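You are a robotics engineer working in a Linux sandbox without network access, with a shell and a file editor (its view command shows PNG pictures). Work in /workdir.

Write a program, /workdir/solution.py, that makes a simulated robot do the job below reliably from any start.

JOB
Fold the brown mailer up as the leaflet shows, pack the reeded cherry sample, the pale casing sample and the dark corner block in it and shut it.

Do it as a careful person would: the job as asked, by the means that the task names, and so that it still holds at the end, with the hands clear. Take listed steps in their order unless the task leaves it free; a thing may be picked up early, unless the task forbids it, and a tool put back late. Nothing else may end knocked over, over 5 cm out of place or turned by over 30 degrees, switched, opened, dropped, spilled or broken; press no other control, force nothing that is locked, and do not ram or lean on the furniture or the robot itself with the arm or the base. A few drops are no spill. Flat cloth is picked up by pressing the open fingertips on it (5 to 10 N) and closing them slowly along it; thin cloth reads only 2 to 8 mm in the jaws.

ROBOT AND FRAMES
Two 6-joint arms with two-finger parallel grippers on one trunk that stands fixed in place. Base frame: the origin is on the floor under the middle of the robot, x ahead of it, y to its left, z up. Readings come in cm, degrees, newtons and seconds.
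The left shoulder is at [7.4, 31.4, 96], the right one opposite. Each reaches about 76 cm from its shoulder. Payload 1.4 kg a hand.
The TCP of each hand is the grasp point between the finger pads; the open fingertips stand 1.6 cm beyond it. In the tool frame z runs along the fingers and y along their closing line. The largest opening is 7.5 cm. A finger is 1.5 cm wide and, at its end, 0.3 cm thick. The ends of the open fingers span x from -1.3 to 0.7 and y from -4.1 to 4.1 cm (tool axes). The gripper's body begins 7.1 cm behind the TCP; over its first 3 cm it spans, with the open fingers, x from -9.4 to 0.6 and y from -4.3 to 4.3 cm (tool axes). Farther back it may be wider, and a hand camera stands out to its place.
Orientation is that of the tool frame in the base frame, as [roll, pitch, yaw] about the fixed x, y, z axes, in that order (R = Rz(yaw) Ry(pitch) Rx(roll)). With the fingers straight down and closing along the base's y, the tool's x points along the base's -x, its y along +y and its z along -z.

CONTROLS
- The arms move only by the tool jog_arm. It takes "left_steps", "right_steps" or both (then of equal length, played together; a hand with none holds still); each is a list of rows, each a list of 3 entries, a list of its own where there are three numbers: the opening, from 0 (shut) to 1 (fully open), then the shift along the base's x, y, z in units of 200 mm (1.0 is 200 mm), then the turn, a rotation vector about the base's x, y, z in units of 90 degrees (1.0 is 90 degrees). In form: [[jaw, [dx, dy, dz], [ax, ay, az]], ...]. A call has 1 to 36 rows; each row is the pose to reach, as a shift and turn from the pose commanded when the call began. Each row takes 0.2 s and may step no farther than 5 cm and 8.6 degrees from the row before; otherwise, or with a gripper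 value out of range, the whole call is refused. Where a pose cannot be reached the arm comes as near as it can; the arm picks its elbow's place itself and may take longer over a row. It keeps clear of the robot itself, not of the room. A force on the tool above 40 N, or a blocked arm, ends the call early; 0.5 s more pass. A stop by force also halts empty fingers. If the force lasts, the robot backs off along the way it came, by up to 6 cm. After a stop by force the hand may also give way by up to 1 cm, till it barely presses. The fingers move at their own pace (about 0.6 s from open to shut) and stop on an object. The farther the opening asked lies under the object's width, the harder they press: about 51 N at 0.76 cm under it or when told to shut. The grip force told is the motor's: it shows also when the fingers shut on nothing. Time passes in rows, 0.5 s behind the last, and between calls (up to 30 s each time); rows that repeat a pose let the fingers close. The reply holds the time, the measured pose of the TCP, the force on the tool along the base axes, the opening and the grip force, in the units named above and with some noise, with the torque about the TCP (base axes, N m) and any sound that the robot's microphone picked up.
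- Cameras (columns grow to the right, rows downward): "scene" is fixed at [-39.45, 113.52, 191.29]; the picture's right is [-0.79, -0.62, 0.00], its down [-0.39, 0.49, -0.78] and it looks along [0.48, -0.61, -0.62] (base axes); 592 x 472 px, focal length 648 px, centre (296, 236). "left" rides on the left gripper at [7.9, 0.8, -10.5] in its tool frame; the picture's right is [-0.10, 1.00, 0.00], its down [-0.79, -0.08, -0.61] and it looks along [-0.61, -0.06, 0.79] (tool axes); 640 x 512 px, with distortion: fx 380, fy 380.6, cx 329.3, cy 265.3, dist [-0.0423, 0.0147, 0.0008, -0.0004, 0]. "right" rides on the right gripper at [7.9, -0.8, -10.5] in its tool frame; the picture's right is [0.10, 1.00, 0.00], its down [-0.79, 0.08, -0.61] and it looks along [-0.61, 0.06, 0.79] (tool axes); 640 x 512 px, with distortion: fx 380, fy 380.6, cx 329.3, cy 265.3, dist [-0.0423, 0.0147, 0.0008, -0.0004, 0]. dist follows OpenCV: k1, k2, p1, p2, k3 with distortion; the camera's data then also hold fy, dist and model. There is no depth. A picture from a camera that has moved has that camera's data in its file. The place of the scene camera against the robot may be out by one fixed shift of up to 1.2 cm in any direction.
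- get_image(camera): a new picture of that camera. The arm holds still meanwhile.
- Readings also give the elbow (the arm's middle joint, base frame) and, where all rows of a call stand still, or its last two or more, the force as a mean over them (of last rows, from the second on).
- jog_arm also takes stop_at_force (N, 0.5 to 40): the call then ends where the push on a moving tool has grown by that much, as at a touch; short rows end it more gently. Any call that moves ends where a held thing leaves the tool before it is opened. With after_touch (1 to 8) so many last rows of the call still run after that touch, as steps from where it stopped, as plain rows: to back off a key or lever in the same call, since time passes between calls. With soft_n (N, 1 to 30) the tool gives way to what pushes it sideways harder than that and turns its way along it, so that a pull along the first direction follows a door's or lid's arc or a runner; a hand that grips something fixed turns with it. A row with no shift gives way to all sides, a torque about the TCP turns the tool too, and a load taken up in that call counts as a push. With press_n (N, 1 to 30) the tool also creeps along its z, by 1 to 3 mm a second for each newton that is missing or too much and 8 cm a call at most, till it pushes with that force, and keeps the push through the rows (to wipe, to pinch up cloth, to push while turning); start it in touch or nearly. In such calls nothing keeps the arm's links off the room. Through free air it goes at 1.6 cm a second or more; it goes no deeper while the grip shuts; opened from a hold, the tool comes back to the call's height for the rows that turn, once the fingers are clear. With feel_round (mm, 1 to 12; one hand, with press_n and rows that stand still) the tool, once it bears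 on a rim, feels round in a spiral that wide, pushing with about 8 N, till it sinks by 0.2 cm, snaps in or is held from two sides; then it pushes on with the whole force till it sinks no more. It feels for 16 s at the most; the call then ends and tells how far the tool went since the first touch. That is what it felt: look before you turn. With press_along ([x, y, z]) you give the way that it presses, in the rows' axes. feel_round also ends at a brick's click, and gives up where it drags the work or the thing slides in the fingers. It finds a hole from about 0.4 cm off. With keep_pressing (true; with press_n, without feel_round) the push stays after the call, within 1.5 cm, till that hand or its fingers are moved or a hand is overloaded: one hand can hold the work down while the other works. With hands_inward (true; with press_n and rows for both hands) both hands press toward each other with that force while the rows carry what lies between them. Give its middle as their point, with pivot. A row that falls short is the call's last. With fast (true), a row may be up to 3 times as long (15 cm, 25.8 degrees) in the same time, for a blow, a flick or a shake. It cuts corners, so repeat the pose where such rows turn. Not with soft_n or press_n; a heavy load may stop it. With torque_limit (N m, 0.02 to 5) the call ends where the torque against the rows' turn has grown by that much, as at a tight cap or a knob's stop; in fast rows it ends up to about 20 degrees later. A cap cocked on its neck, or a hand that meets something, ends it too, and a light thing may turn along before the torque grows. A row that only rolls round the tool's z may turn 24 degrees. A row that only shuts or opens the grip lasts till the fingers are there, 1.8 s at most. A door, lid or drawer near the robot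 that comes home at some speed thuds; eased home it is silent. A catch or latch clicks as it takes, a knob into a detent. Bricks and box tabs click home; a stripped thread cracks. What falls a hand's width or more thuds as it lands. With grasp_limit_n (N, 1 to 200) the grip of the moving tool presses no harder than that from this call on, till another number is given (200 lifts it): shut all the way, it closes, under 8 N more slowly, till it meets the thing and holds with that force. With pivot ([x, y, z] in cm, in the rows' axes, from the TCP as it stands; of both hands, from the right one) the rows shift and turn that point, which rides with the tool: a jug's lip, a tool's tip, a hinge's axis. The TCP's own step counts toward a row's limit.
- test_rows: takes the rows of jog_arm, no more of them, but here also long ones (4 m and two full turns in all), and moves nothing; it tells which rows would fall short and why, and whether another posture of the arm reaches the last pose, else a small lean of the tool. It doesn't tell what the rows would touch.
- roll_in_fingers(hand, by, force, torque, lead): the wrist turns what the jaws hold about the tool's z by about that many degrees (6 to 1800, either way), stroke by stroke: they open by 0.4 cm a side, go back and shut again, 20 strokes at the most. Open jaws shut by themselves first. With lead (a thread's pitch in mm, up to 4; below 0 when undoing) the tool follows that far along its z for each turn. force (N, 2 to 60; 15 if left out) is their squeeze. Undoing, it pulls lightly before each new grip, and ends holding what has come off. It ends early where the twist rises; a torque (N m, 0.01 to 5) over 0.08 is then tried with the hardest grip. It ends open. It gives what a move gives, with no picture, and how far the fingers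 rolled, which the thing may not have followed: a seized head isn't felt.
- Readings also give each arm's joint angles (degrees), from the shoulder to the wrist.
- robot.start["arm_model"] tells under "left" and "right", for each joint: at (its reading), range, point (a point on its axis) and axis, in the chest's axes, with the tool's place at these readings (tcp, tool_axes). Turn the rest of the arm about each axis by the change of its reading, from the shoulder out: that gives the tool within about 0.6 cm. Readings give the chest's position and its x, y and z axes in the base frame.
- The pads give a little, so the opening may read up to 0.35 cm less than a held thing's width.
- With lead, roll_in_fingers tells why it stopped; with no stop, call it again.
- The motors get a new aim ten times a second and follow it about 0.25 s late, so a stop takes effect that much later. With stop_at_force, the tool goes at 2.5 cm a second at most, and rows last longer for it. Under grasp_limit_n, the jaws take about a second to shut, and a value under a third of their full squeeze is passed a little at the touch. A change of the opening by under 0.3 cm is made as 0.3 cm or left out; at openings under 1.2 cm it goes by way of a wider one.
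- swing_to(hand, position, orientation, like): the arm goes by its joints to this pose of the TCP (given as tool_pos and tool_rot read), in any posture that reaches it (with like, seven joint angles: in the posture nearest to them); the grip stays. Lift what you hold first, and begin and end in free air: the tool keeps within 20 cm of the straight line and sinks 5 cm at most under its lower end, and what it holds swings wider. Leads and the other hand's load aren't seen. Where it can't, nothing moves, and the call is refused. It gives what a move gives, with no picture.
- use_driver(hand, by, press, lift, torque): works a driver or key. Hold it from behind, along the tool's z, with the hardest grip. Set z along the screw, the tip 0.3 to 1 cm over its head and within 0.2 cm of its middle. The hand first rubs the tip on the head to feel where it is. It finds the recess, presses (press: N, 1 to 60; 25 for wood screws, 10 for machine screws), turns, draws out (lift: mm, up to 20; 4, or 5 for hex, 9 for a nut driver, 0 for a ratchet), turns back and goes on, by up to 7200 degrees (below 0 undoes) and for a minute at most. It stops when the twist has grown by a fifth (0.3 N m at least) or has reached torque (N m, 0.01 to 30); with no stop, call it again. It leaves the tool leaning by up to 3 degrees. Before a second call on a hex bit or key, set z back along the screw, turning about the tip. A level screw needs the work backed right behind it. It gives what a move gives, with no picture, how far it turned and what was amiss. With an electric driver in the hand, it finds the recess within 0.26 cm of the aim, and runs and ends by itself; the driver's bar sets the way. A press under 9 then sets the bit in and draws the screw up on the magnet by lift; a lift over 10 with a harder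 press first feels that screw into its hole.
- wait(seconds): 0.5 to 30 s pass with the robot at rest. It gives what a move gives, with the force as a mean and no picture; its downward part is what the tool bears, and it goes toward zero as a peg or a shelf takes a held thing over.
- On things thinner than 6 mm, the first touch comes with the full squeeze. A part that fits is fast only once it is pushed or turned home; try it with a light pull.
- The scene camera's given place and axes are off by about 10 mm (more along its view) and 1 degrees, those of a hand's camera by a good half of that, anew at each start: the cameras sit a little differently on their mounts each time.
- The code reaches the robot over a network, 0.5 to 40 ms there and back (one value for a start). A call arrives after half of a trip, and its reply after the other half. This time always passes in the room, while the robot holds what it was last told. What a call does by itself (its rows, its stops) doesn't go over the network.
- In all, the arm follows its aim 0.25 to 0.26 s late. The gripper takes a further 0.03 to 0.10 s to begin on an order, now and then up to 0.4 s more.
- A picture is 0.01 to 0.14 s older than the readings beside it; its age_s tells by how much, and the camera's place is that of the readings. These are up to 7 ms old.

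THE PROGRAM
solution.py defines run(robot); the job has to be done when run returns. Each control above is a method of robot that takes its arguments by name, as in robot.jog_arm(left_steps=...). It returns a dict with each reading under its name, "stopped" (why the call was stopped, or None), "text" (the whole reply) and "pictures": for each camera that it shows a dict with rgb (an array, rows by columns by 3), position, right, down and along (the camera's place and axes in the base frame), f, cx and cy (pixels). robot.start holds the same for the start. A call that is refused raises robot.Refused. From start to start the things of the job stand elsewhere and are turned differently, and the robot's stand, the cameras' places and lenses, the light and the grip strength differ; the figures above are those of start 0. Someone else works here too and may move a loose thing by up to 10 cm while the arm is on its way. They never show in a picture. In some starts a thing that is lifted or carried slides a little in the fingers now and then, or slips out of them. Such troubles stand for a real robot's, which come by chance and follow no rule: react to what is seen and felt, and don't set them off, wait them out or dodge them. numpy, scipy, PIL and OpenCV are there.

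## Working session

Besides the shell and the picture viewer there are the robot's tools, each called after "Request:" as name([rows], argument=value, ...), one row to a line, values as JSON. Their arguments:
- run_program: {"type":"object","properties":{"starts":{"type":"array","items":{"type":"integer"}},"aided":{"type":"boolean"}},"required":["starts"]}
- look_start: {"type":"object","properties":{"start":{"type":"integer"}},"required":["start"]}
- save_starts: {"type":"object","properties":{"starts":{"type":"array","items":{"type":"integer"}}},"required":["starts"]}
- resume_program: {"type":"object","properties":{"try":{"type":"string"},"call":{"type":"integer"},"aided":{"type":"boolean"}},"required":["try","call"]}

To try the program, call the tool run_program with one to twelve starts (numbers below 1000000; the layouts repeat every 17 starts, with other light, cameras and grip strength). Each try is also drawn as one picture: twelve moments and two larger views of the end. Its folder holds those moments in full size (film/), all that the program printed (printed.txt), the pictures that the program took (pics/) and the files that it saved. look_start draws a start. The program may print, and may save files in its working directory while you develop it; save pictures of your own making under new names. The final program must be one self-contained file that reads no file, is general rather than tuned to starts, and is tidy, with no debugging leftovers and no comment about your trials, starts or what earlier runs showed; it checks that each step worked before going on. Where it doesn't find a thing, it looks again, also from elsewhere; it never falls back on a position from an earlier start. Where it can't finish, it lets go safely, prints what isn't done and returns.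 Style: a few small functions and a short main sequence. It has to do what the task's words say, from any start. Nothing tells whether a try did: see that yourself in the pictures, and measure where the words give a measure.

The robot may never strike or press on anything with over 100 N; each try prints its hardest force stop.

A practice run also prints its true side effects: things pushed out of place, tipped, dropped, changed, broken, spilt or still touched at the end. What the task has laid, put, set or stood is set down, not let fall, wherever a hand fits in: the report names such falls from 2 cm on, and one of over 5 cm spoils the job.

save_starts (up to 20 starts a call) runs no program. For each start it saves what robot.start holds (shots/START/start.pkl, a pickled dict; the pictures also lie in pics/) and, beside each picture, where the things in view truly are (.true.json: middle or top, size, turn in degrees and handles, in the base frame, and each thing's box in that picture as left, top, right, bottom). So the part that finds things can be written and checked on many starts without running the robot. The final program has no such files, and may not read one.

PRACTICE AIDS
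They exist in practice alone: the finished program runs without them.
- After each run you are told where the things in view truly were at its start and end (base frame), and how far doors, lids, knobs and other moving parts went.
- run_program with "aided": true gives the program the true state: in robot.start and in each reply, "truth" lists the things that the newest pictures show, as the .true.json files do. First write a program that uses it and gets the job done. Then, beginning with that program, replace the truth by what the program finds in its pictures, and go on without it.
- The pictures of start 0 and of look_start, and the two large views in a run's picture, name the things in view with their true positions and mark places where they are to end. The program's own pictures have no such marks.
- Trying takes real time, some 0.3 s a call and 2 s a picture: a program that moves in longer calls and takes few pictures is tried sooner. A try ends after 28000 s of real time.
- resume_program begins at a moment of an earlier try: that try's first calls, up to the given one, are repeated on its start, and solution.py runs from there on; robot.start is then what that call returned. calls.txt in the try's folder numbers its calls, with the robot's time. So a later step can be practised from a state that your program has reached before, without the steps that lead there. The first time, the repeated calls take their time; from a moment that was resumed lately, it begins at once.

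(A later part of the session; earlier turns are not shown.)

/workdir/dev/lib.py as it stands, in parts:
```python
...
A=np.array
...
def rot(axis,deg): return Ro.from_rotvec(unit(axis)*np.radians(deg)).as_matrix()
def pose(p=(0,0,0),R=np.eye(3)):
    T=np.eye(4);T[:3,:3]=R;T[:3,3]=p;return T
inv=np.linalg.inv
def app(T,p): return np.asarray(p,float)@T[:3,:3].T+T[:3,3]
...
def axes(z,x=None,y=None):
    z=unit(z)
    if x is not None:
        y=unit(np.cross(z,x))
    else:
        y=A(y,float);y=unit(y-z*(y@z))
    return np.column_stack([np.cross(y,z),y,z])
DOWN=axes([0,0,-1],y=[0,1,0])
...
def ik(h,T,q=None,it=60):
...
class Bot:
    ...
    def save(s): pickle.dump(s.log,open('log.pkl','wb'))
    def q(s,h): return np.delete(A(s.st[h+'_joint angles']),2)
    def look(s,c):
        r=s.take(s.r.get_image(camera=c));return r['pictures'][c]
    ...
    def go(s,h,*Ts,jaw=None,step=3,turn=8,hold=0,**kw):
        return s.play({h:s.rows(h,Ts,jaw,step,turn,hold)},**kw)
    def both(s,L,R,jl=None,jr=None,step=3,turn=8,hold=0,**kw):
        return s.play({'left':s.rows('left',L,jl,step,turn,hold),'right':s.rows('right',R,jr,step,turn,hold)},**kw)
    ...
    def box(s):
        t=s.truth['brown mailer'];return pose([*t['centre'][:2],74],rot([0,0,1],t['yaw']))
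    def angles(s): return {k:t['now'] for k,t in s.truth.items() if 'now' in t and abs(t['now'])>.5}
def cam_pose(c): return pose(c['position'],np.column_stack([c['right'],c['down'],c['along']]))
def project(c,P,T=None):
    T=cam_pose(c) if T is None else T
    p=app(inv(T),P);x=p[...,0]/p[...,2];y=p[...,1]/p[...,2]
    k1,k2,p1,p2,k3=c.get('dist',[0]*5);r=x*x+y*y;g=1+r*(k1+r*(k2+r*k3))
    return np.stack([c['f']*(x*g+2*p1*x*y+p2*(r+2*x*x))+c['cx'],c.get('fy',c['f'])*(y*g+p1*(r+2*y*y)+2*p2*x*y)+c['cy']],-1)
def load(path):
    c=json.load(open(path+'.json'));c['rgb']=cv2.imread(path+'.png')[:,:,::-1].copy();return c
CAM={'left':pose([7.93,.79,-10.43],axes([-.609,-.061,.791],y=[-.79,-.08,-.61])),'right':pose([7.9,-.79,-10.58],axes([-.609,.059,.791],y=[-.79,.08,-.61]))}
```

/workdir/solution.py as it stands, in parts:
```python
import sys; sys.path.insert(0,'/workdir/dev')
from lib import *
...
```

```bash
cd /workdir; cat > dev/mont.py <<'E'
import sys,cv2,numpy as np,glob,os
# usage: mont.py run cols scale names...
run=sorted(glob.glob('/workdir/runs/%03d_*'%int(sys.argv[1])))[0];cols=int(sys.argv[2]);sc=float(sys.argv[3])
fs=[]
for a in sys.argv[4:]:
    if a=='all': fs+=sorted(glob.glob(run+'/pics/*.png'))[3:]
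    elif a.startswith('f'): fs+=sorted(glob.glob(run+'/film/%02d_*.png'%int(a[1:])))
    elif '-' in a:
        lo,hi=map(int,a.split('-'));fs+=[f for f in sorted(glob.glob(run+'/pics/*.png')) if lo<=int(os.path.basename(f).split('_')[0])<=hi]
    elif a.isdigit(): fs+=sorted(glob.glob(run+'/pics/%03d_*.png'%int(a)))
    else: fs+=sorted(glob.glob(run+'/'+a))
T=[]
for f in fs:
    im=cv2.imread(f);k=min(640/im.shape[1],512/im.shape[0],1);im=cv2.resize(im,None,fx=k,fy=k,interpolation=cv2.INTER_AREA) if k<1 else im
    c=np.zeros((512,640,3),np.uint8);c[:im.shape[0],:im.shape[1]]=im
    c=cv2.resize(c,None,fx=sc,fy=sc,interpolation=cv2.INTER_AREA if sc<1 else cv2.INTER_CUBIC)
    cv2.putText(c,os.path.basename(f)[:-4],(4,16),0,.55,(0,255,255),2);T.append(c)
while len(T)%cols: T.append(T[0]*0)
cv2.imwrite('/workdir/tmp/m.png',np.vstack([np.hstack(T[i:i+cols]) for i in range(0,len(T),cols)]))
print(len(fs))
E
ls runs/004_start16/pics/*.png | xargs -n1 basename | tr '\n' ' '; python3 dev/mont.py 4 3 1 3 5 7 9 13 17
```

```text
000_left.png 000_right.png 000_scene.png 003_right.png 006_right.png 008_right.png 010_right.png 013_right.png 015_right.png 017_right.png 020_right.png 023_left.png 026_left.png 028_left.png 030_left.png 033_left.png 035_left.png 036_scene.png 3
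```

View /workdir/tmp/m.png

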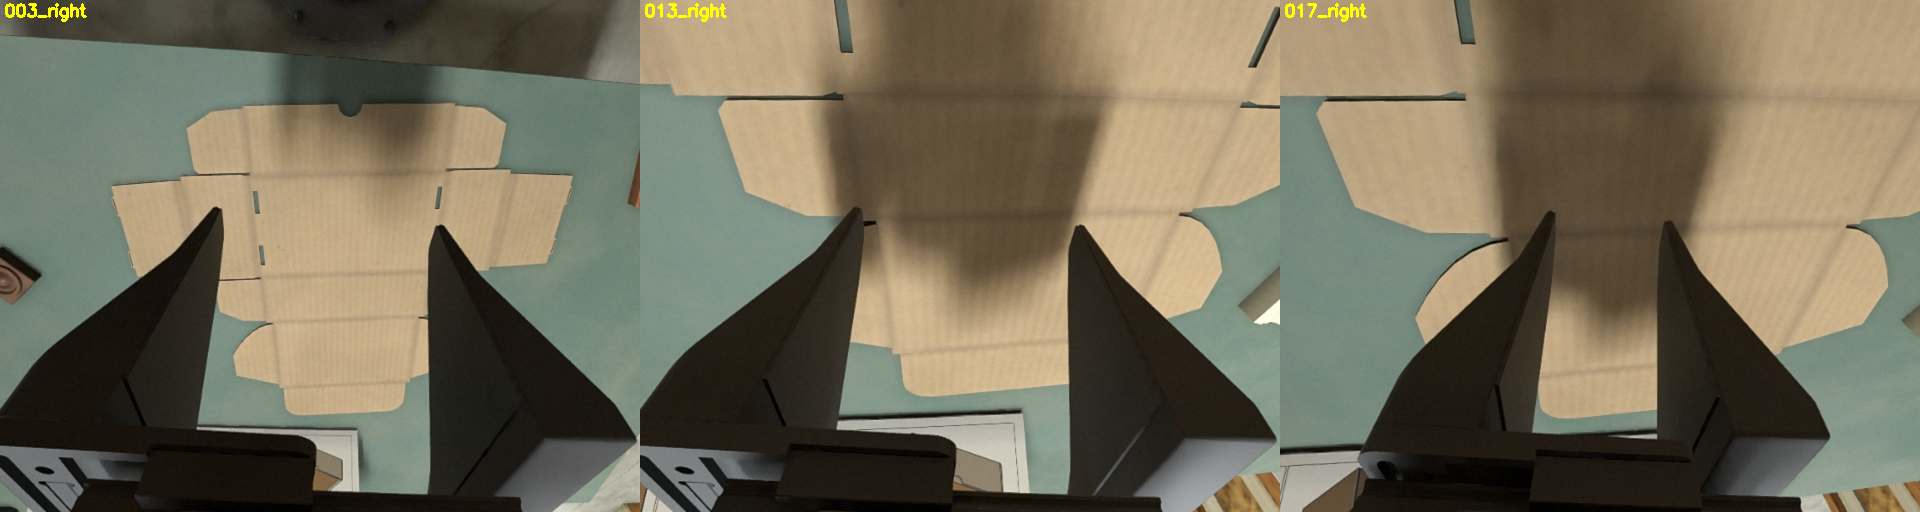

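```bash
cd /workdir; python3 dev/mont.py 4 3 1 20-35 6 8
```

```text
9
```

View /workdir/tmp/m.png

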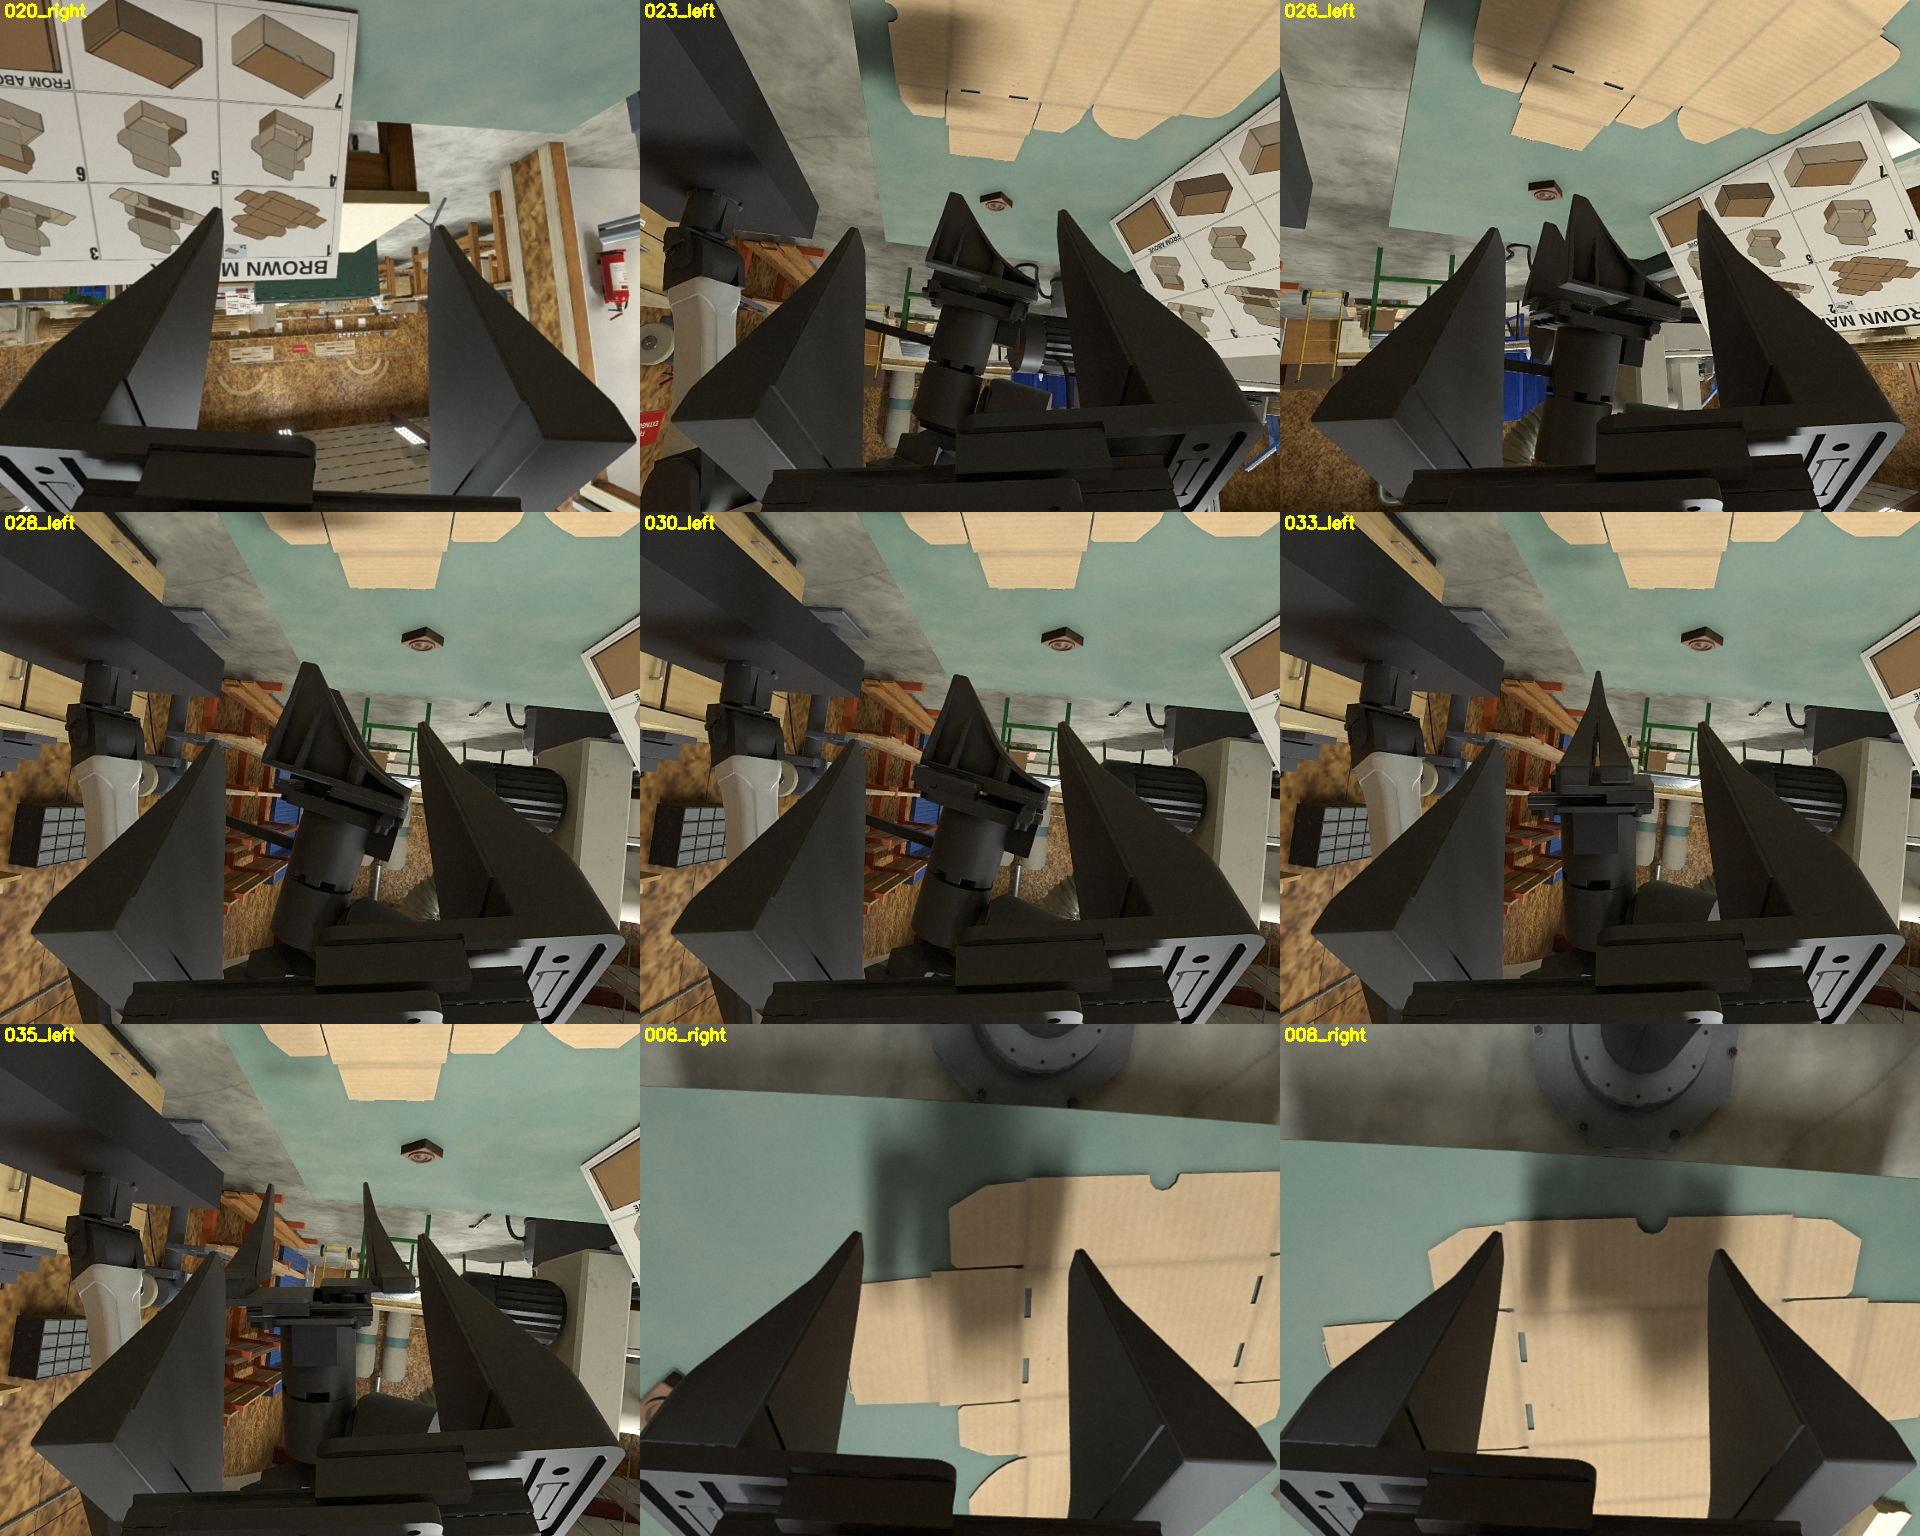

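```bash
cd /workdir; cat > tmp/fing.py <<'E'
import sys; sys.path.insert(0,'/workdir/dev')
from lib import *
L=pickle.load(open('runs/004_start16/log.pkl','rb'))
def rect(name,n,plane):
    c=load('runs/004_start16/pics/'+name);T=L[n]['meas']['right']
    s=28;u,v=np.meshgrid(np.arange(-13,13,1/s),np.arange(-24,4,1/s))
    P=np.stack([u,0*u,v],-1) if plane=='xz' else np.stack([0*u+plane,u,v],-1)
    uv=project(c,app(T,P)).astype(np.float32)
    im=cv2.remap(c['rgb'],uv[...,0],uv[...,1],cv2.INTER_CUBIC)
    im=(255*(im/255.)**.55).astype(np.uint8)
    for k in range(-12,13,2): cv2.line(im,(int((k+13)*s),0),(int((k+13)*s),2000),(255,0,0) if k==0 else (0,160,255),1);cv2.putText(im,str(k),(int((k+13)*s),12),0,.4,(255,255,0))
    for k in range(-24,4,2): cv2.line(im,(0,int((k+24)*s)),(2000,int((k+24)*s)),(255,0,0) if k==0 else (0,160,255),1);cv2.putText(im,str(k),(0,int((k+24)*s)),0,.4,(255,255,0))
    return im[:,:,::-1]
cv2.imwrite('tmp/m.png',np.hstack([rect('030_left',26,'xz'),rect('033_left',29,-2)[:,150:-150],rect('035_left',30,-2)[:,100:-100]]))
E
python3 tmp/fing.py
```

```text
(no output)
```

View /workdir/tmp/m.png

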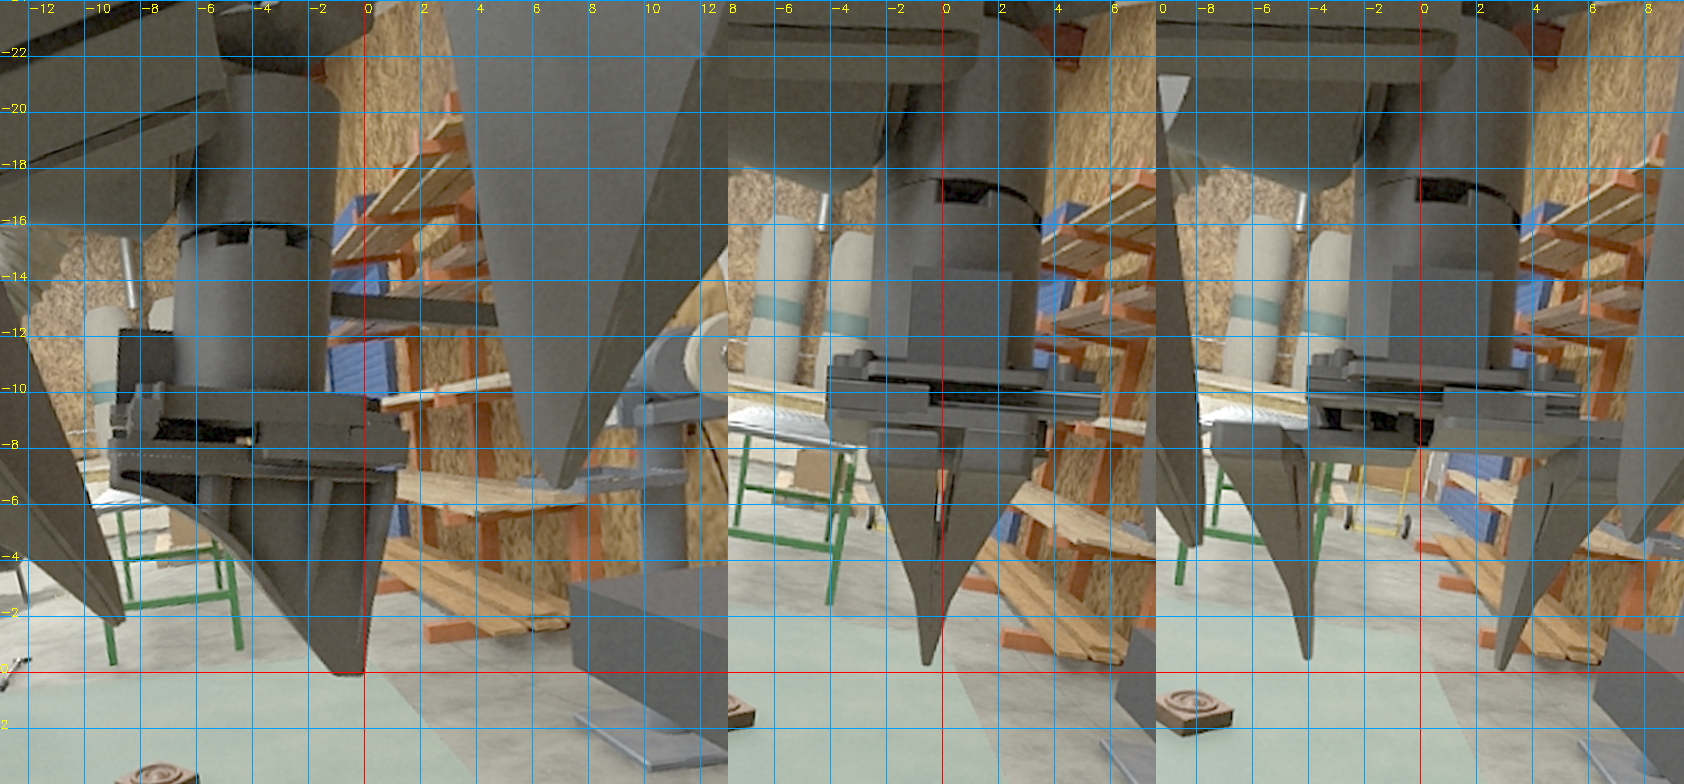

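```bash
cd /workdir; cat > tmp/rect.py <<'E'
import sys; sys.path.insert(0,'/workdir/dev')
from lib import *
from scipy.optimize import least_squares
c=load('runs/004_start16/pics/003_right')
B=pose([41.6,-4.5,74],rot([0,0,1],-86))
# picked crease crossings
P=A([[9.83,-5.65,.3],[-9.83,-5.65,.3],[9.83,5.65,.3],[16.47,-5.4,.3],[-16.47,-5.4,.3],[8.7,11.97,.3],[8.7,22.93,.3],[-8.7,22.93,.3],[0,-11.95,.3]])
U=A([[247,174],[448,170],[258,279],[183,177],[512,173],[272,323],[279,386],[411,381],[350,103]])
T0=inv(B)@cam_pose(c)
f=lambda x:(project(c,P,T0@pose(x[:3],Ro.from_rotvec(x[3:]).as_matrix()))-U).ravel()
x=least_squares(f,np.zeros(6)).x;print(x[:3],np.degrees(x[3:]),f(x));T=T0@pose(x[:3],Ro.from_rotvec(x[3:]).as_matrix())
s=32;u,v=np.meshgrid(np.arange(-25,25,1/s),np.arange(31,-14,-1/s))
uv=project(c,np.stack([u,v,0*u+.3],-1),T).astype(np.float32)
im=cv2.remap(c['rgb'],uv[...,0],uv[...,1],cv2.INTER_CUBIC)
for k in range(-24,25,2): cv2.line(im,(int((k+25)*s),0),(int((k+25)*s),2000),(0,160,255),1);cv2.putText(im,str(k),(int((k+25)*s),12),0,.45,(255,255,0))
for k in range(-12,31,2): cv2.line(im,(0,int((31-k)*s)),(2000,int((31-k)*s)),(0,160,255),1);cv2.putText(im,str(k),(0,int((31-k)*s)),0,.45,(255,255,0))
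cv2.imwrite('tmp/m.png',im[:,:,::-1])
E
python3 tmp/rect.py
```

```text
[-0.49  1.88  0.85] [ 3.81 -0.92 -1.95] [ 1.15  0.3  -0.14  0.83  0.99 -3.65 -3.19  1.54 -0.04 -0.39  1.59 -1.86  1.04  1.64 -1.59  1.34  0.38  0.26]
```

View /workdir/tmp/m.png

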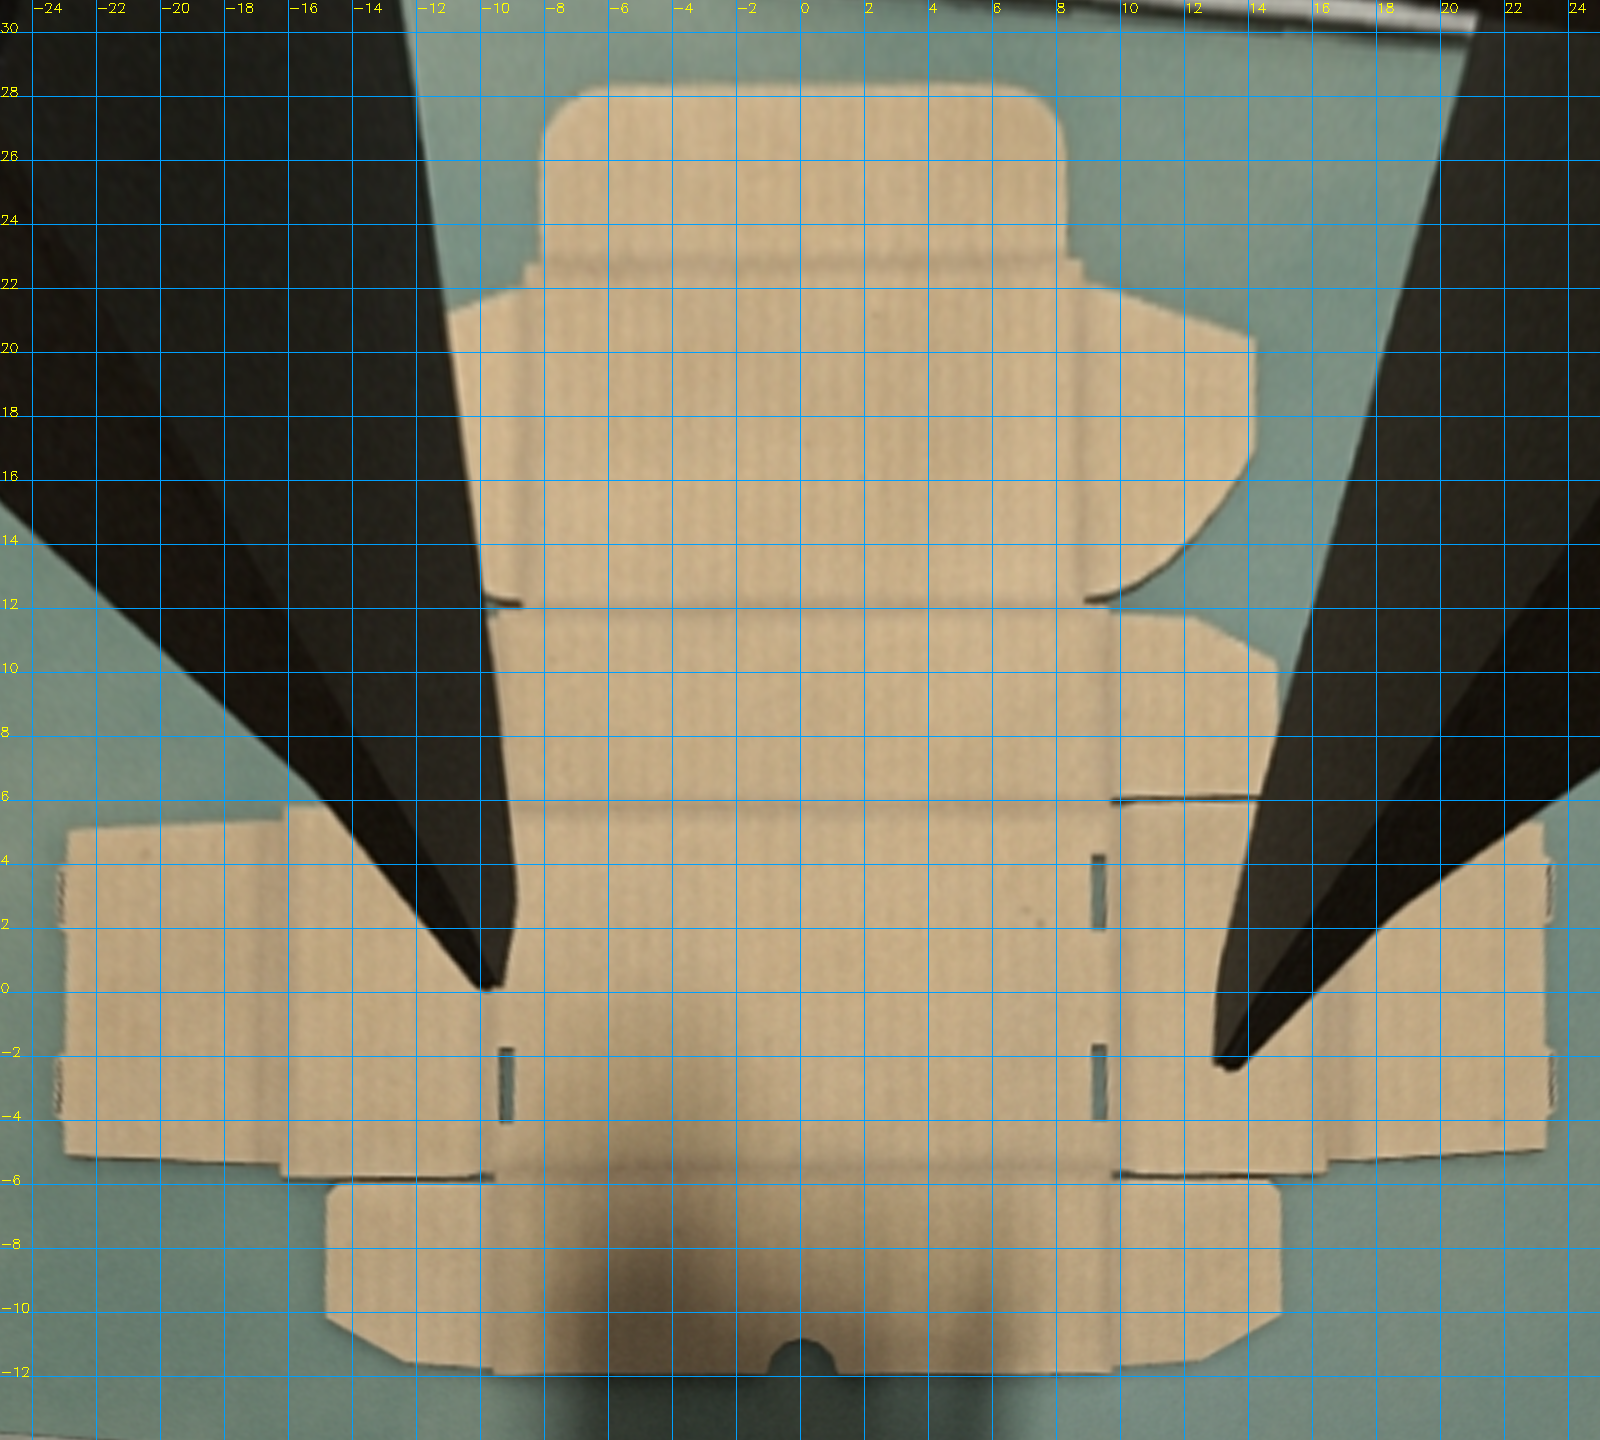

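```bash
cd /workdir
cat > solution.py <<'E'
import sys; sys.path.insert(0,'/workdir/dev')
from lib import *
def run(robot):
    b=Bot(robot);B=b.box()
    def tip(p,R): return B@pose(p,R)@pose([0,0,-1.6])
    def loc(h): return app(inv(B)@b.meas[h],[0,0,1.6])
    def sh(h,tag=''): print(b.n-1,tag,h,'tip',loc(h),'cmd',app(inv(B)@b.cmd[h],[0,0,1.6]),'F',b.st.get(h+'_mean force'),b.angles(),b.truth['brown mailer']['centre'],b.truth['brown mailer']['tilt'])
    RL=axes([.3,.1,-1],x=[-.7,-.7,0])
    RR=axes([-.2,.45,-1],x=[1,0,0])
    print(ik('left',tip([-5,1,0],RL)),ik('right',tip([4,-13,0],RR)))
    b.both([tip([-5,1,8],RL)],[tip([4,-13.5,8],RR)],jl=0,jr=0,hold=2)
    for z in (2,1,.5,0,-.5,-1,-1.5):
        b.both([tip([-5,1,z],RL)],[tip([4,-13.5,max(z,-.3)],RR)],hold=3,step=2);sh('left');sh('right')
    b.look('right');b.look('scene')
    for y in (-12.5,-11.8,-11.2):
        b.go('right',tip([4,y,-.2],RR),step=.5,hold=3);sh('right')
    b.look('right')
    for a in (5,10,20,30,45):
        r=5.6;b.go('right',tip([4,-5.65-r*np.cos(np.radians(a)),r*np.sin(np.radians(a))],RR),step=.5,hold=3);sh('right',a)
    b.look('right');b.look('scene');b.look('left')
    b.save()
E
```

```text
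(no output)
```

Request:
run_program(starts=[16], aided=true)

```text
start 16: the program ran to its end; ended at 26 s after 22 calls; force stops 0; side effects: sample box is still touched; picture: runs/005_start16/film.png
truly, at the start (base frame, cm): brown mailer middle [41.6, -4.5, 74.1], turned -86.0 degrees; reeded cherry sample middle [33.2, 26.8, 74.9], turned 104.0 degrees; brown mailer inside top [42.0, -4.5, 74.3], turned -86.0 degrees; pale casing sample middle [57.8, 17.8, 74.9], turned -105.0 degrees; dark corner block middle [48.6, -40.5, 74.9], turned -137.0 degrees; brown mailer right front ear middle [33.8, -17.1, 74.1], turned to -0.0 degrees (shut 90.0, open 0.0); brown mailer right outer wall middle [42.5, -17.5, 74.1], turned to -0.0 degrees (shut 90.0, open 0.0); brown mailer right wall top middle [42.8, -20.9, 74.1], turned to 0.0 degrees (shut 90.0, open 0.0); brown mailer right inner wall middle [43.1, -24.4, 74.1], turned to 0.0 degrees (shut 90.0, open 0.0); brown mailer front wall middle [32.8, -5.2, 74.1], turned to 0.0 degrees (shut 90.0, open 0.0); brown mailer right back ear middle [51.1, -15.8, 74.1], turned to 0.0 degrees (shut 90.0, open 0.0); brown mailer left front ear middle [32.0, 6.8, 74.1], turned to -0.0 degrees (shut 90.0, open 0.0); brown mailer left inner wall middle [40.1, 15.4, 74.1], turned to 0.0 degrees (shut 90.0, open 0.0); brown mailer left wall top middle [40.3, 11.9, 74.1], turned to 0.0 degrees (shut 90.0, open 0.0); brown mailer left outer wall middle [40.6, 8.5, 74.1], turned to -0.0 degrees (shut 90.0, open 0.0); brown mailer back wall middle [50.4, -3.8, 74.1], turned to -0.0 degrees (shut 90.0, open 0.0)
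truly, at the end (base frame, cm): brown mailer middle [41.7, -4.5, 74.1], turned -85.0 degrees; brown mailer inside top [42.1, -4.5, 74.3], turned -85.0 degrees; pale casing sample middle [57.8, 17.8, 74.9], turned -105.0 degrees; dark corner block middle [48.6, -40.5, 74.9], turned -137.0 degrees; brown mailer left outer wall middle [40.6, 8.4, 74.2], turned to 0.0 degrees (shut 90.0, open 0.0); brown mailer front wall middle [32.9, -5.3, 74.2], turned to 0.0 degrees (shut 90.0, open 0.0); brown mailer right front ear middle [34.1, -17.3, 74.2], turned to 0.0 degrees (shut 90.0, open 0.0); brown mailer left back ear middle [49.3, 8.2, 74.2], turned to 0.0 degrees (shut 90.0, open 0.0); brown mailer left wall top middle [40.3, 11.9, 74.2], turned to -0.0 degrees (shut 90.0, open 0.0); brown mailer back wall middle [50.5, -3.8, 74.1], turned to 0.0 degrees (shut 90.0, open 0.0); brown mailer left front ear middle [32.0, 6.7, 74.2], turned to 0.0 degrees (shut 90.0, open 0.0); brown mailer left inner wall middle [40.0, 15.3, 74.2], turned to -0.0 degrees (shut 90.0, open 0.0); brown mailer right outer wall middle [42.8, -17.5, 74.2], turned to 0.0 degrees (shut 90.0, open 0.0); brown mailer right wall top middle [43.1, -21.0, 74.2], turned to -0.0 degrees (shut 90.0, open 0.0); brown mailer left lid wing middle [58.1, 8.0, 74.2], turned to 0.0 degrees (shut 90.0, open 0.0); brown mailer lid middle [59.1, -3.0, 74.2], turned to -0.0 degrees (shut 90.0, open 0.0)
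truly, parts that move: brown mailer right front ear turns from 90 (shut) to 0 (open) degrees: -0 at the start, -0 to -0 on the way, 0 at the end; brown mailer right outer wall turns from 90 (shut) to 0 (open) degrees: -0 at the start, -0 to -0 on the way, 0 at the end; brown mailer right wall top turns from 90 (shut) to 0 (open) degrees: 0 at the start, 0 to 0 on the way, -0 at the end; brown mailer right inner wall turns from 90 (shut) to 0 (open) degrees: 0 at the start, 0 to 0 on the way, 0 at the end; brown mailer front wall turns from 90 (shut) to 0 (open) degrees: 0 at the start, 0 to 0 on the way, 0 at the end; brown mailer right back ear turns from 90 (shut) to 0 (open) degrees: 0 at the start, 0 to 0 on the way, 0 at the end; brown mailer left front ear turns from 90 (shut) to 0 (open) degrees: -0 at the start, -0 to -0 on the way, 0 at the end; brown mailer left inner wall turns from 90 (shut) to 0 (open) degrees: 0 at the start, 0 to 0 on the way, -0 at the end
(array([35.8 , 51.14, 83.28, 30.53, 99.13, -2.88]), np.float64(0.008637371533900737)) (array([ 54.31,  21.99, 145.58, -11.38,  78.69, -44.31]), np.float64(0.00139580030253778))
2  left tip [-5.05  1.38  2.74] cmd [-5.  1.  2.] F [0.45, -0.2, 1.49] {} [41.6, -4.5, 74.1] 0
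2  right tip [  3.65 -13.39   2.24] cmd [  4.  -13.5   2. ] F [-0.1, 0.21, 2.17] {} [41.6, -4.5, 74.1] 0
3  left tip [-5.06  1.33  1.7 ] cmd [-5.  1.  1.] F [0.6, 0.04, 1.49] {} [41.6, -4.5, 74.1] 0
3  right tip [  3.81 -13.48   1.27] cmd [  4.  -13.5   1. ] F [-0.08, 0.21, 2.14] {} [41.6, -4.5, 74.1] 0
4  left tip [-5.02  1.35  1.23] cmd [-5.   1.   0.5] F [0.37, 0.1, 1.76] {} [41.6, -4.5, 74.1] 0
4  right tip [  3.79 -13.46   0.97] cmd [  4.  -13.5   0.5] F [-2.08, -0.65, 6.98] {} [41.6, -4.5, 74.1] 0
5  left tip [-5.01  1.37  1.07] cmd [-5.  1.  0.] F [-0.2, 0.66, 2.71] {} [41.6, -4.5, 74.1] 0
5  right tip [  3.83 -13.43   0.93] cmd [  4.  -13.5   0. ] F [-4.3, -1.53, 12.54] {} [41.6, -4.5, 74.1] 0
6  left tip [-5.04  1.38  1.02] cmd [-5.   1.  -0.5] F [-0.6, 1.0, 4.88] {} [41.6, -4.5, 74.1] 0
6  right tip [  3.83 -13.44   0.88] cmd [  4.  -13.5  -0.3] F [-7.1, -2.25, 17.14] {} [41.6, -4.5, 74.1] 0
7  left tip [-5.03  1.36  0.97] cmd [-5.  1. -1.] F [-1.23, 1.35, 6.9] {} [41.6, -4.5, 74.1] 0
7  right tip [  3.83 -13.44   0.88] cmd [  4.  -13.5  -0.3] F [-6.58, -2.19, 17.06] {} [41.6, -4.5, 74.1] 0
8  left tip [-5.04  1.38  0.89] cmd [-5.   1.  -1.5] F [-1.84, 2.0, 9.28] {} [41.6, -4.5, 74.1] 0
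8  right tip [  3.83 -13.44   0.88] cmd [  4.  -13.5  -0.3] F [-6.64, -2.36, 16.46] {} [41.6, -4.5, 74.1] 0
11  right tip [  3.95 -13.34   0.81] cmd [  4.  -12.5  -0.2] F [-12.37, -2.65, 19.91] {} [41.6, -4.5, 74.1] 0
12  right tip [  4.03 -13.24   0.81] cmd [  4.  -11.8  -0.2] F [-14.15, -2.39, 22.06] {} [41.6, -4.5, 74.1] 0
13  right tip [  4.08 -13.19   0.75] cmd [  4.  -11.2  -0.2] F [-16.65, -2.37, 26.3] {} [41.6, -4.5, 74.1] 0
15 5 right tip [  4.09 -13.17   0.82] cmd [  4.   -11.23   0.49] F [-12.68, 0.23, 18.15] {} [41.6, -4.5, 74.1] 0
16 10 right tip [  4.06 -13.17   0.88] cmd [  4.   -11.16   0.97] F [-10.15, 0.59, 11.23] {} [41.6, -4.5, 74.1] 0
17 20 right tip [  4.33 -11.62   1.47] cmd [  4.   -10.91   1.92] F [-1.27, -0.84, -0.29] {} [41.7, -4.5, 74.1] 0
18 30 right tip [  4.11 -11.01   2.26] cmd [  4.  -10.5   2.8] F [-0.75, 0.5, -2.88] {} [41.7, -4.5, 74.1] 0
19 45 right tip [  4.09 -10.03   3.42] cmd [ 4.   -9.61  3.96] F [-0.15, 0.48, -2.66] {} [41.7, -4.5, 74.1] 0
```

```bash
cd /workdir; cat > solution.py <<'E'
import sys; sys.path.insert(0,'/workdir/dev')
from lib import *
def run(robot):
    b=Bot(robot);B=b.box();rng=np.random.default_rng(1)
    park={'left':pose([24,45,100],DOWN),'right':pose([24,-45,100],DOWN)}
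    b.both([park['left']],[park['right']],jl=0,jr=0)
    for h in H:
        s=1 if h=='left' else -1;n=0
        while n<24:
            p=A([rng.uniform(30,46),B[1,3]+rng.uniform(-12,12),rng.uniform(83,98)])
            az=np.degrees(np.arctan2(p[1]-30*s,p[0]-6))
            R=rot([0,0,1],az)@rot([0,1,0],rng.uniform(-30,10))@rot([1,0,0],rng.uniform(-30,30))@rot([0,0,1],rng.uniform(-100,100))@DOWN
            T=pose(p,R);q,e=ik(h,T);C=T@CAM[h]
            hit=C[:3,3]+C[:3,2]*(74-C[2,3])/C[2,2];l=app(inv(B),hit)
            if e>.05 or q[2]<45 or abs(q[3])>80 or abs(q[5])>110 or C[2,2]>-.55 or abs(l[0])>14 or not -8<l[1]<18: continue
            b.go(h,T,hold=2,step=4);b.look(h);n+=1
            if n%4==0:
                for k in range(4):
                    T=pose(T[:3,3]+rng.normal(size=3)*.7,rot(rng.normal(size=3),2)@T[:3,:3]);b.go(h,T,hold=1)
                b.look(h)
        b.go(h,park[h])
    b.save()
E
```

```text
(no output)
```

Request:
run_program(starts=[16,13], aided=true)

```text
start 16: the program ran to its end; ended at 185 s after 159 calls; force stops 0; side effects: none; picture: runs/006_start16/film.png
truly, at the start (base frame, cm): brown mailer middle [41.6, -4.5, 74.1], turned -86.0 degrees; reeded cherry sample middle [33.2, 26.8, 74.9], turned 104.0 degrees; brown mailer inside top [42.0, -4.5, 74.3], turned -86.0 degrees; pale casing sample middle [57.8, 17.8, 74.9], turned -105.0 degrees; dark corner block middle [48.6, -40.5, 74.9], turned -137.0 degrees; brown mailer right front ear middle [33.8, -17.1, 74.1], turned to -0.0 degrees (shut 90.0, open 0.0); brown mailer right outer wall middle [42.5, -17.5, 74.1], turned to -0.0 degrees (shut 90.0, open 0.0); brown mailer right wall top middle [42.8, -20.9, 74.1], turned to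 0.0 degrees (shut 90.0, open 0.0); brown mailer right inner wall middle [43.1, -24.4, 74.1], turned to 0.0 degrees (shut 90.0, open 0.0); brown mailer front wall middle [32.8, -5.2, 74.1], turned to 0.0 degrees (shut 90.0, open 0.0); brown mailer right back ear middle [51.1, -15.8, 74.1], turned to 0.0 degrees (shut 90.0, open 0.0); brown mailer left front ear middle [32.0, 6.8, 74.1], turned to -0.0 degrees (shut 90.0, open 0.0); brown mailer left inner wall middle [40.1, 15.4, 74.1], turned to 0.0 degrees (shut 90.0, open 0.0); brown mailer left wall top middle [40.3, 11.9, 74.1], turned to 0.0 degrees (shut 90.0, open 0.0); brown mailer left outer wall middle [40.6, 8.5, 74.1], turned to -0.0 degrees (shut 90.0, open 0.0); brown mailer back wall middle [50.4, -3.8, 74.1], turned to -0.0 degrees (shut 90.0, open 0.0)
truly, at the end (base frame, cm): brown mailer middle [41.6, -4.5, 74.1], turned -86.0 degrees; reeded cherry sample middle [33.2, 26.8, 74.9], turned 104.0 degrees; brown mailer inside top [42.0, -4.5, 74.3], turned -86.0 degrees; pale casing sample middle [57.8, 17.8, 74.9], turned -105.0 degrees; dark corner block middle [48.6, -40.5, 74.9], turned -137.0 degrees; brown mailer right inner wall middle [43.1, -24.4, 74.1], turned to 0.0 degrees (shut 90.0, open 0.0); brown mailer right front ear middle [33.8, -17.1, 74.1], turned to -0.0 degrees (shut 90.0, open 0.0); brown mailer left inner wall middle [40.1, 15.4, 74.1], turned to 0.0 degrees (shut 90.0, open 0.0); brown mailer right wall top middle [42.8, -20.9, 74.1], turned to 0.0 degrees (shut 90.0, open 0.0); brown mailer right outer wall middle [42.5, -17.5, 74.1], turned to -0.0 degrees (shut 90.0, open 0.0); brown mailer left wall top middle [40.3, 11.9, 74.1], turned to 0.0 degrees (shut 90.0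, open 0.0); brown mailer left front ear middle [32.0, 6.8, 74.1], turned to -0.0 degrees (shut 90.0, open 0.0); brown mailer left outer wall middle [40.6, 8.5, 74.1], turned to -0.0 degrees (shut 90.0, open 0.0)
truly, parts that move: brown mailer right front ear turns from 90 (shut) to 0 (open) degrees: -0 at the start, -0 to -0 on the way, -0 at the end; brown mailer right outer wall turns from 90 (shut) to 0 (open) degrees: -0 at the start, -0 to -0 on the way, -0 at the end; brown mailer right wall top turns from 90 (shut) to 0 (open) degrees: 0 at the start, 0 to 0 on the way, 0 at the end; brown mailer right inner wall turns from 90 (shut) to 0 (open) degrees: 0 at the start, 0 to 0 on the way, 0 at the end; brown mailer front wall turns from 90 (shut) to 0 (open) degrees: 0 at the start, 0 to 0 on the way, 0 at the end; brown mailer right back ear turns from 90 (shut) to 0 (open) degrees: 0 at the start, 0 to 0 on the way, 0 at the end; brown mailer left front ear turns from 90 (shut) to 0 (open) degrees: -0 at the start, -0 to -0 on the way, -0 at the end; brown mailer left inner wall turns from 90 (shut) to 0 (open) degrees: 0 at the start, 0 to 0 on the way, 0 at the end

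start 13: the program ran to its end; ended at 192 s after 159 calls; force stops 0; side effects: none; picture: runs/006_start13/film.png
truly, at the start (base frame, cm): brown mailer middle [42.4, -14.4, 74.1], turned -92.0 degrees; reeded cherry sample middle [33.6, 18.7, 74.9], turned 127.0 degrees; brown mailer inside top [42.8, -14.4, 74.3], turned -92.0 degrees; pale casing sample middle [54.6, 13.4, 74.9], turned -134.0 degrees; dark corner block middle [37.9, -52.2, 74.9], turned 69.0 degrees; brown mailer left front ear middle [34.1, -2.2, 74.1], turned to -0.0 degrees (shut 90.0, open 0.0); brown mailer left inner wall middle [43.1, 5.5, 74.1], turned to 0.0 degrees (shut 90.0, open 0.0); brown mailer left wall top middle [42.9, 2.0, 74.1], turned to 0.0 degrees (shut 90.0, open 0.0); brown mailer right front ear middle [33.3, -26.1, 74.1], turned to -0.0 degrees (shut 90.0, open 0.0); brown mailer left outer wall middle [42.8, -1.4, 74.1], turned to -0.0 degrees (shut 90.0, open 0.0); brown mailer right outer wall middle [42.0, -27.4, 74.1], turned to -0.0 degrees (shut 90.0, open 0.0); brown mailer front wall middle [33.6, -14.1, 74.1], turned to 0.0 degrees (shut 90.0, open 0.0); brown mailer right wall top middle [41.9, -30.9, 74.1], turned to 0.0 degrees (shut 90.0, open 0.0); brown mailer right inner wall middle [41.7, -34.3, 74.1], turned to 0.0 degrees (shut 90.0, open 0.0); brown mailer left back ear middle [51.5, -2.7, 74.1], turned to 0.0 degrees (shut 90.0, open 0.0); brown mailer right back ear middle [50.7, -26.7, 74.1], turned to 0.0 degrees (shut 90.0, open 0.0)
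truly, at the end (base frame, cm): brown mailer middle [42.4, -14.4, 74.1], turned -92.0 degrees; reeded cherry sample middle [33.6, 18.7, 74.9], turned 127.0 degrees; brown mailer inside top [42.8, -14.4, 74.3], turned -92.0 degrees; pale casing sample middle [54.6, 13.4, 74.9], turned -134.0 degrees; dark corner block middle [37.9, -52.2, 74.9], turned 69.0 degrees; brown mailer right inner wall middle [41.7, -34.3, 74.1], turned to 0.0 degrees (shut 90.0, open 0.0); brown mailer right front ear middle [33.3, -26.1, 74.1], turned to -0.0 degrees (shut 90.0, open 0.0); brown mailer right wall top middle [41.9, -30.9, 74.1], turned to 0.0 degrees (shut 90.0, open 0.0); brown mailer right outer wall middle [42.0, -27.4, 74.1], turned to -0.0 degrees (shut 90.0, open 0.0); brown mailer front wall middle [33.6, -14.1, 74.1], turned to 0.0 degrees (shut 90.0, open 0.0); brown mailer right back ear middle [50.7, -26.7, 74.1], turned to 0.0 degrees (shut 90.0, open 0.0)
truly, parts that move: brown mailer left front ear turns from 90 (shut) to 0 (open) degrees: -0 at the start, -0 to -0 on the way, -0 at the end; brown mailer left inner wall turns from 90 (shut) to 0 (open) degrees: 0 at the start, 0 to 0 on the way, 0 at the end; brown mailer left wall top turns from 90 (shut) to 0 (open) degrees: 0 at the start, 0 to 0 on the way, 0 at the end; brown mailer right front ear turns from 90 (shut) to 0 (open) degrees: -0 at the start, -0 to -0 on the way, -0 at the end; brown mailer left outer wall turns from 90 (shut) to 0 (open) degrees: -0 at the start, -0 to -0 on the way, -0 at the end; brown mailer right outer wall turns from 90 (shut) to 0 (open) degrees: -0 at the start, -0 to -0 on the way, -0 at the end; brown mailer front wall turns from 90 (shut) to 0 (open) degrees: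 0 at the start, 0 to 0 on the way, 0 at the end; brown mailer right wall top turns from 90 (shut) to 0 (open) degrees: 0 at the start, 0 to 0 on the way, 0 at the end
```

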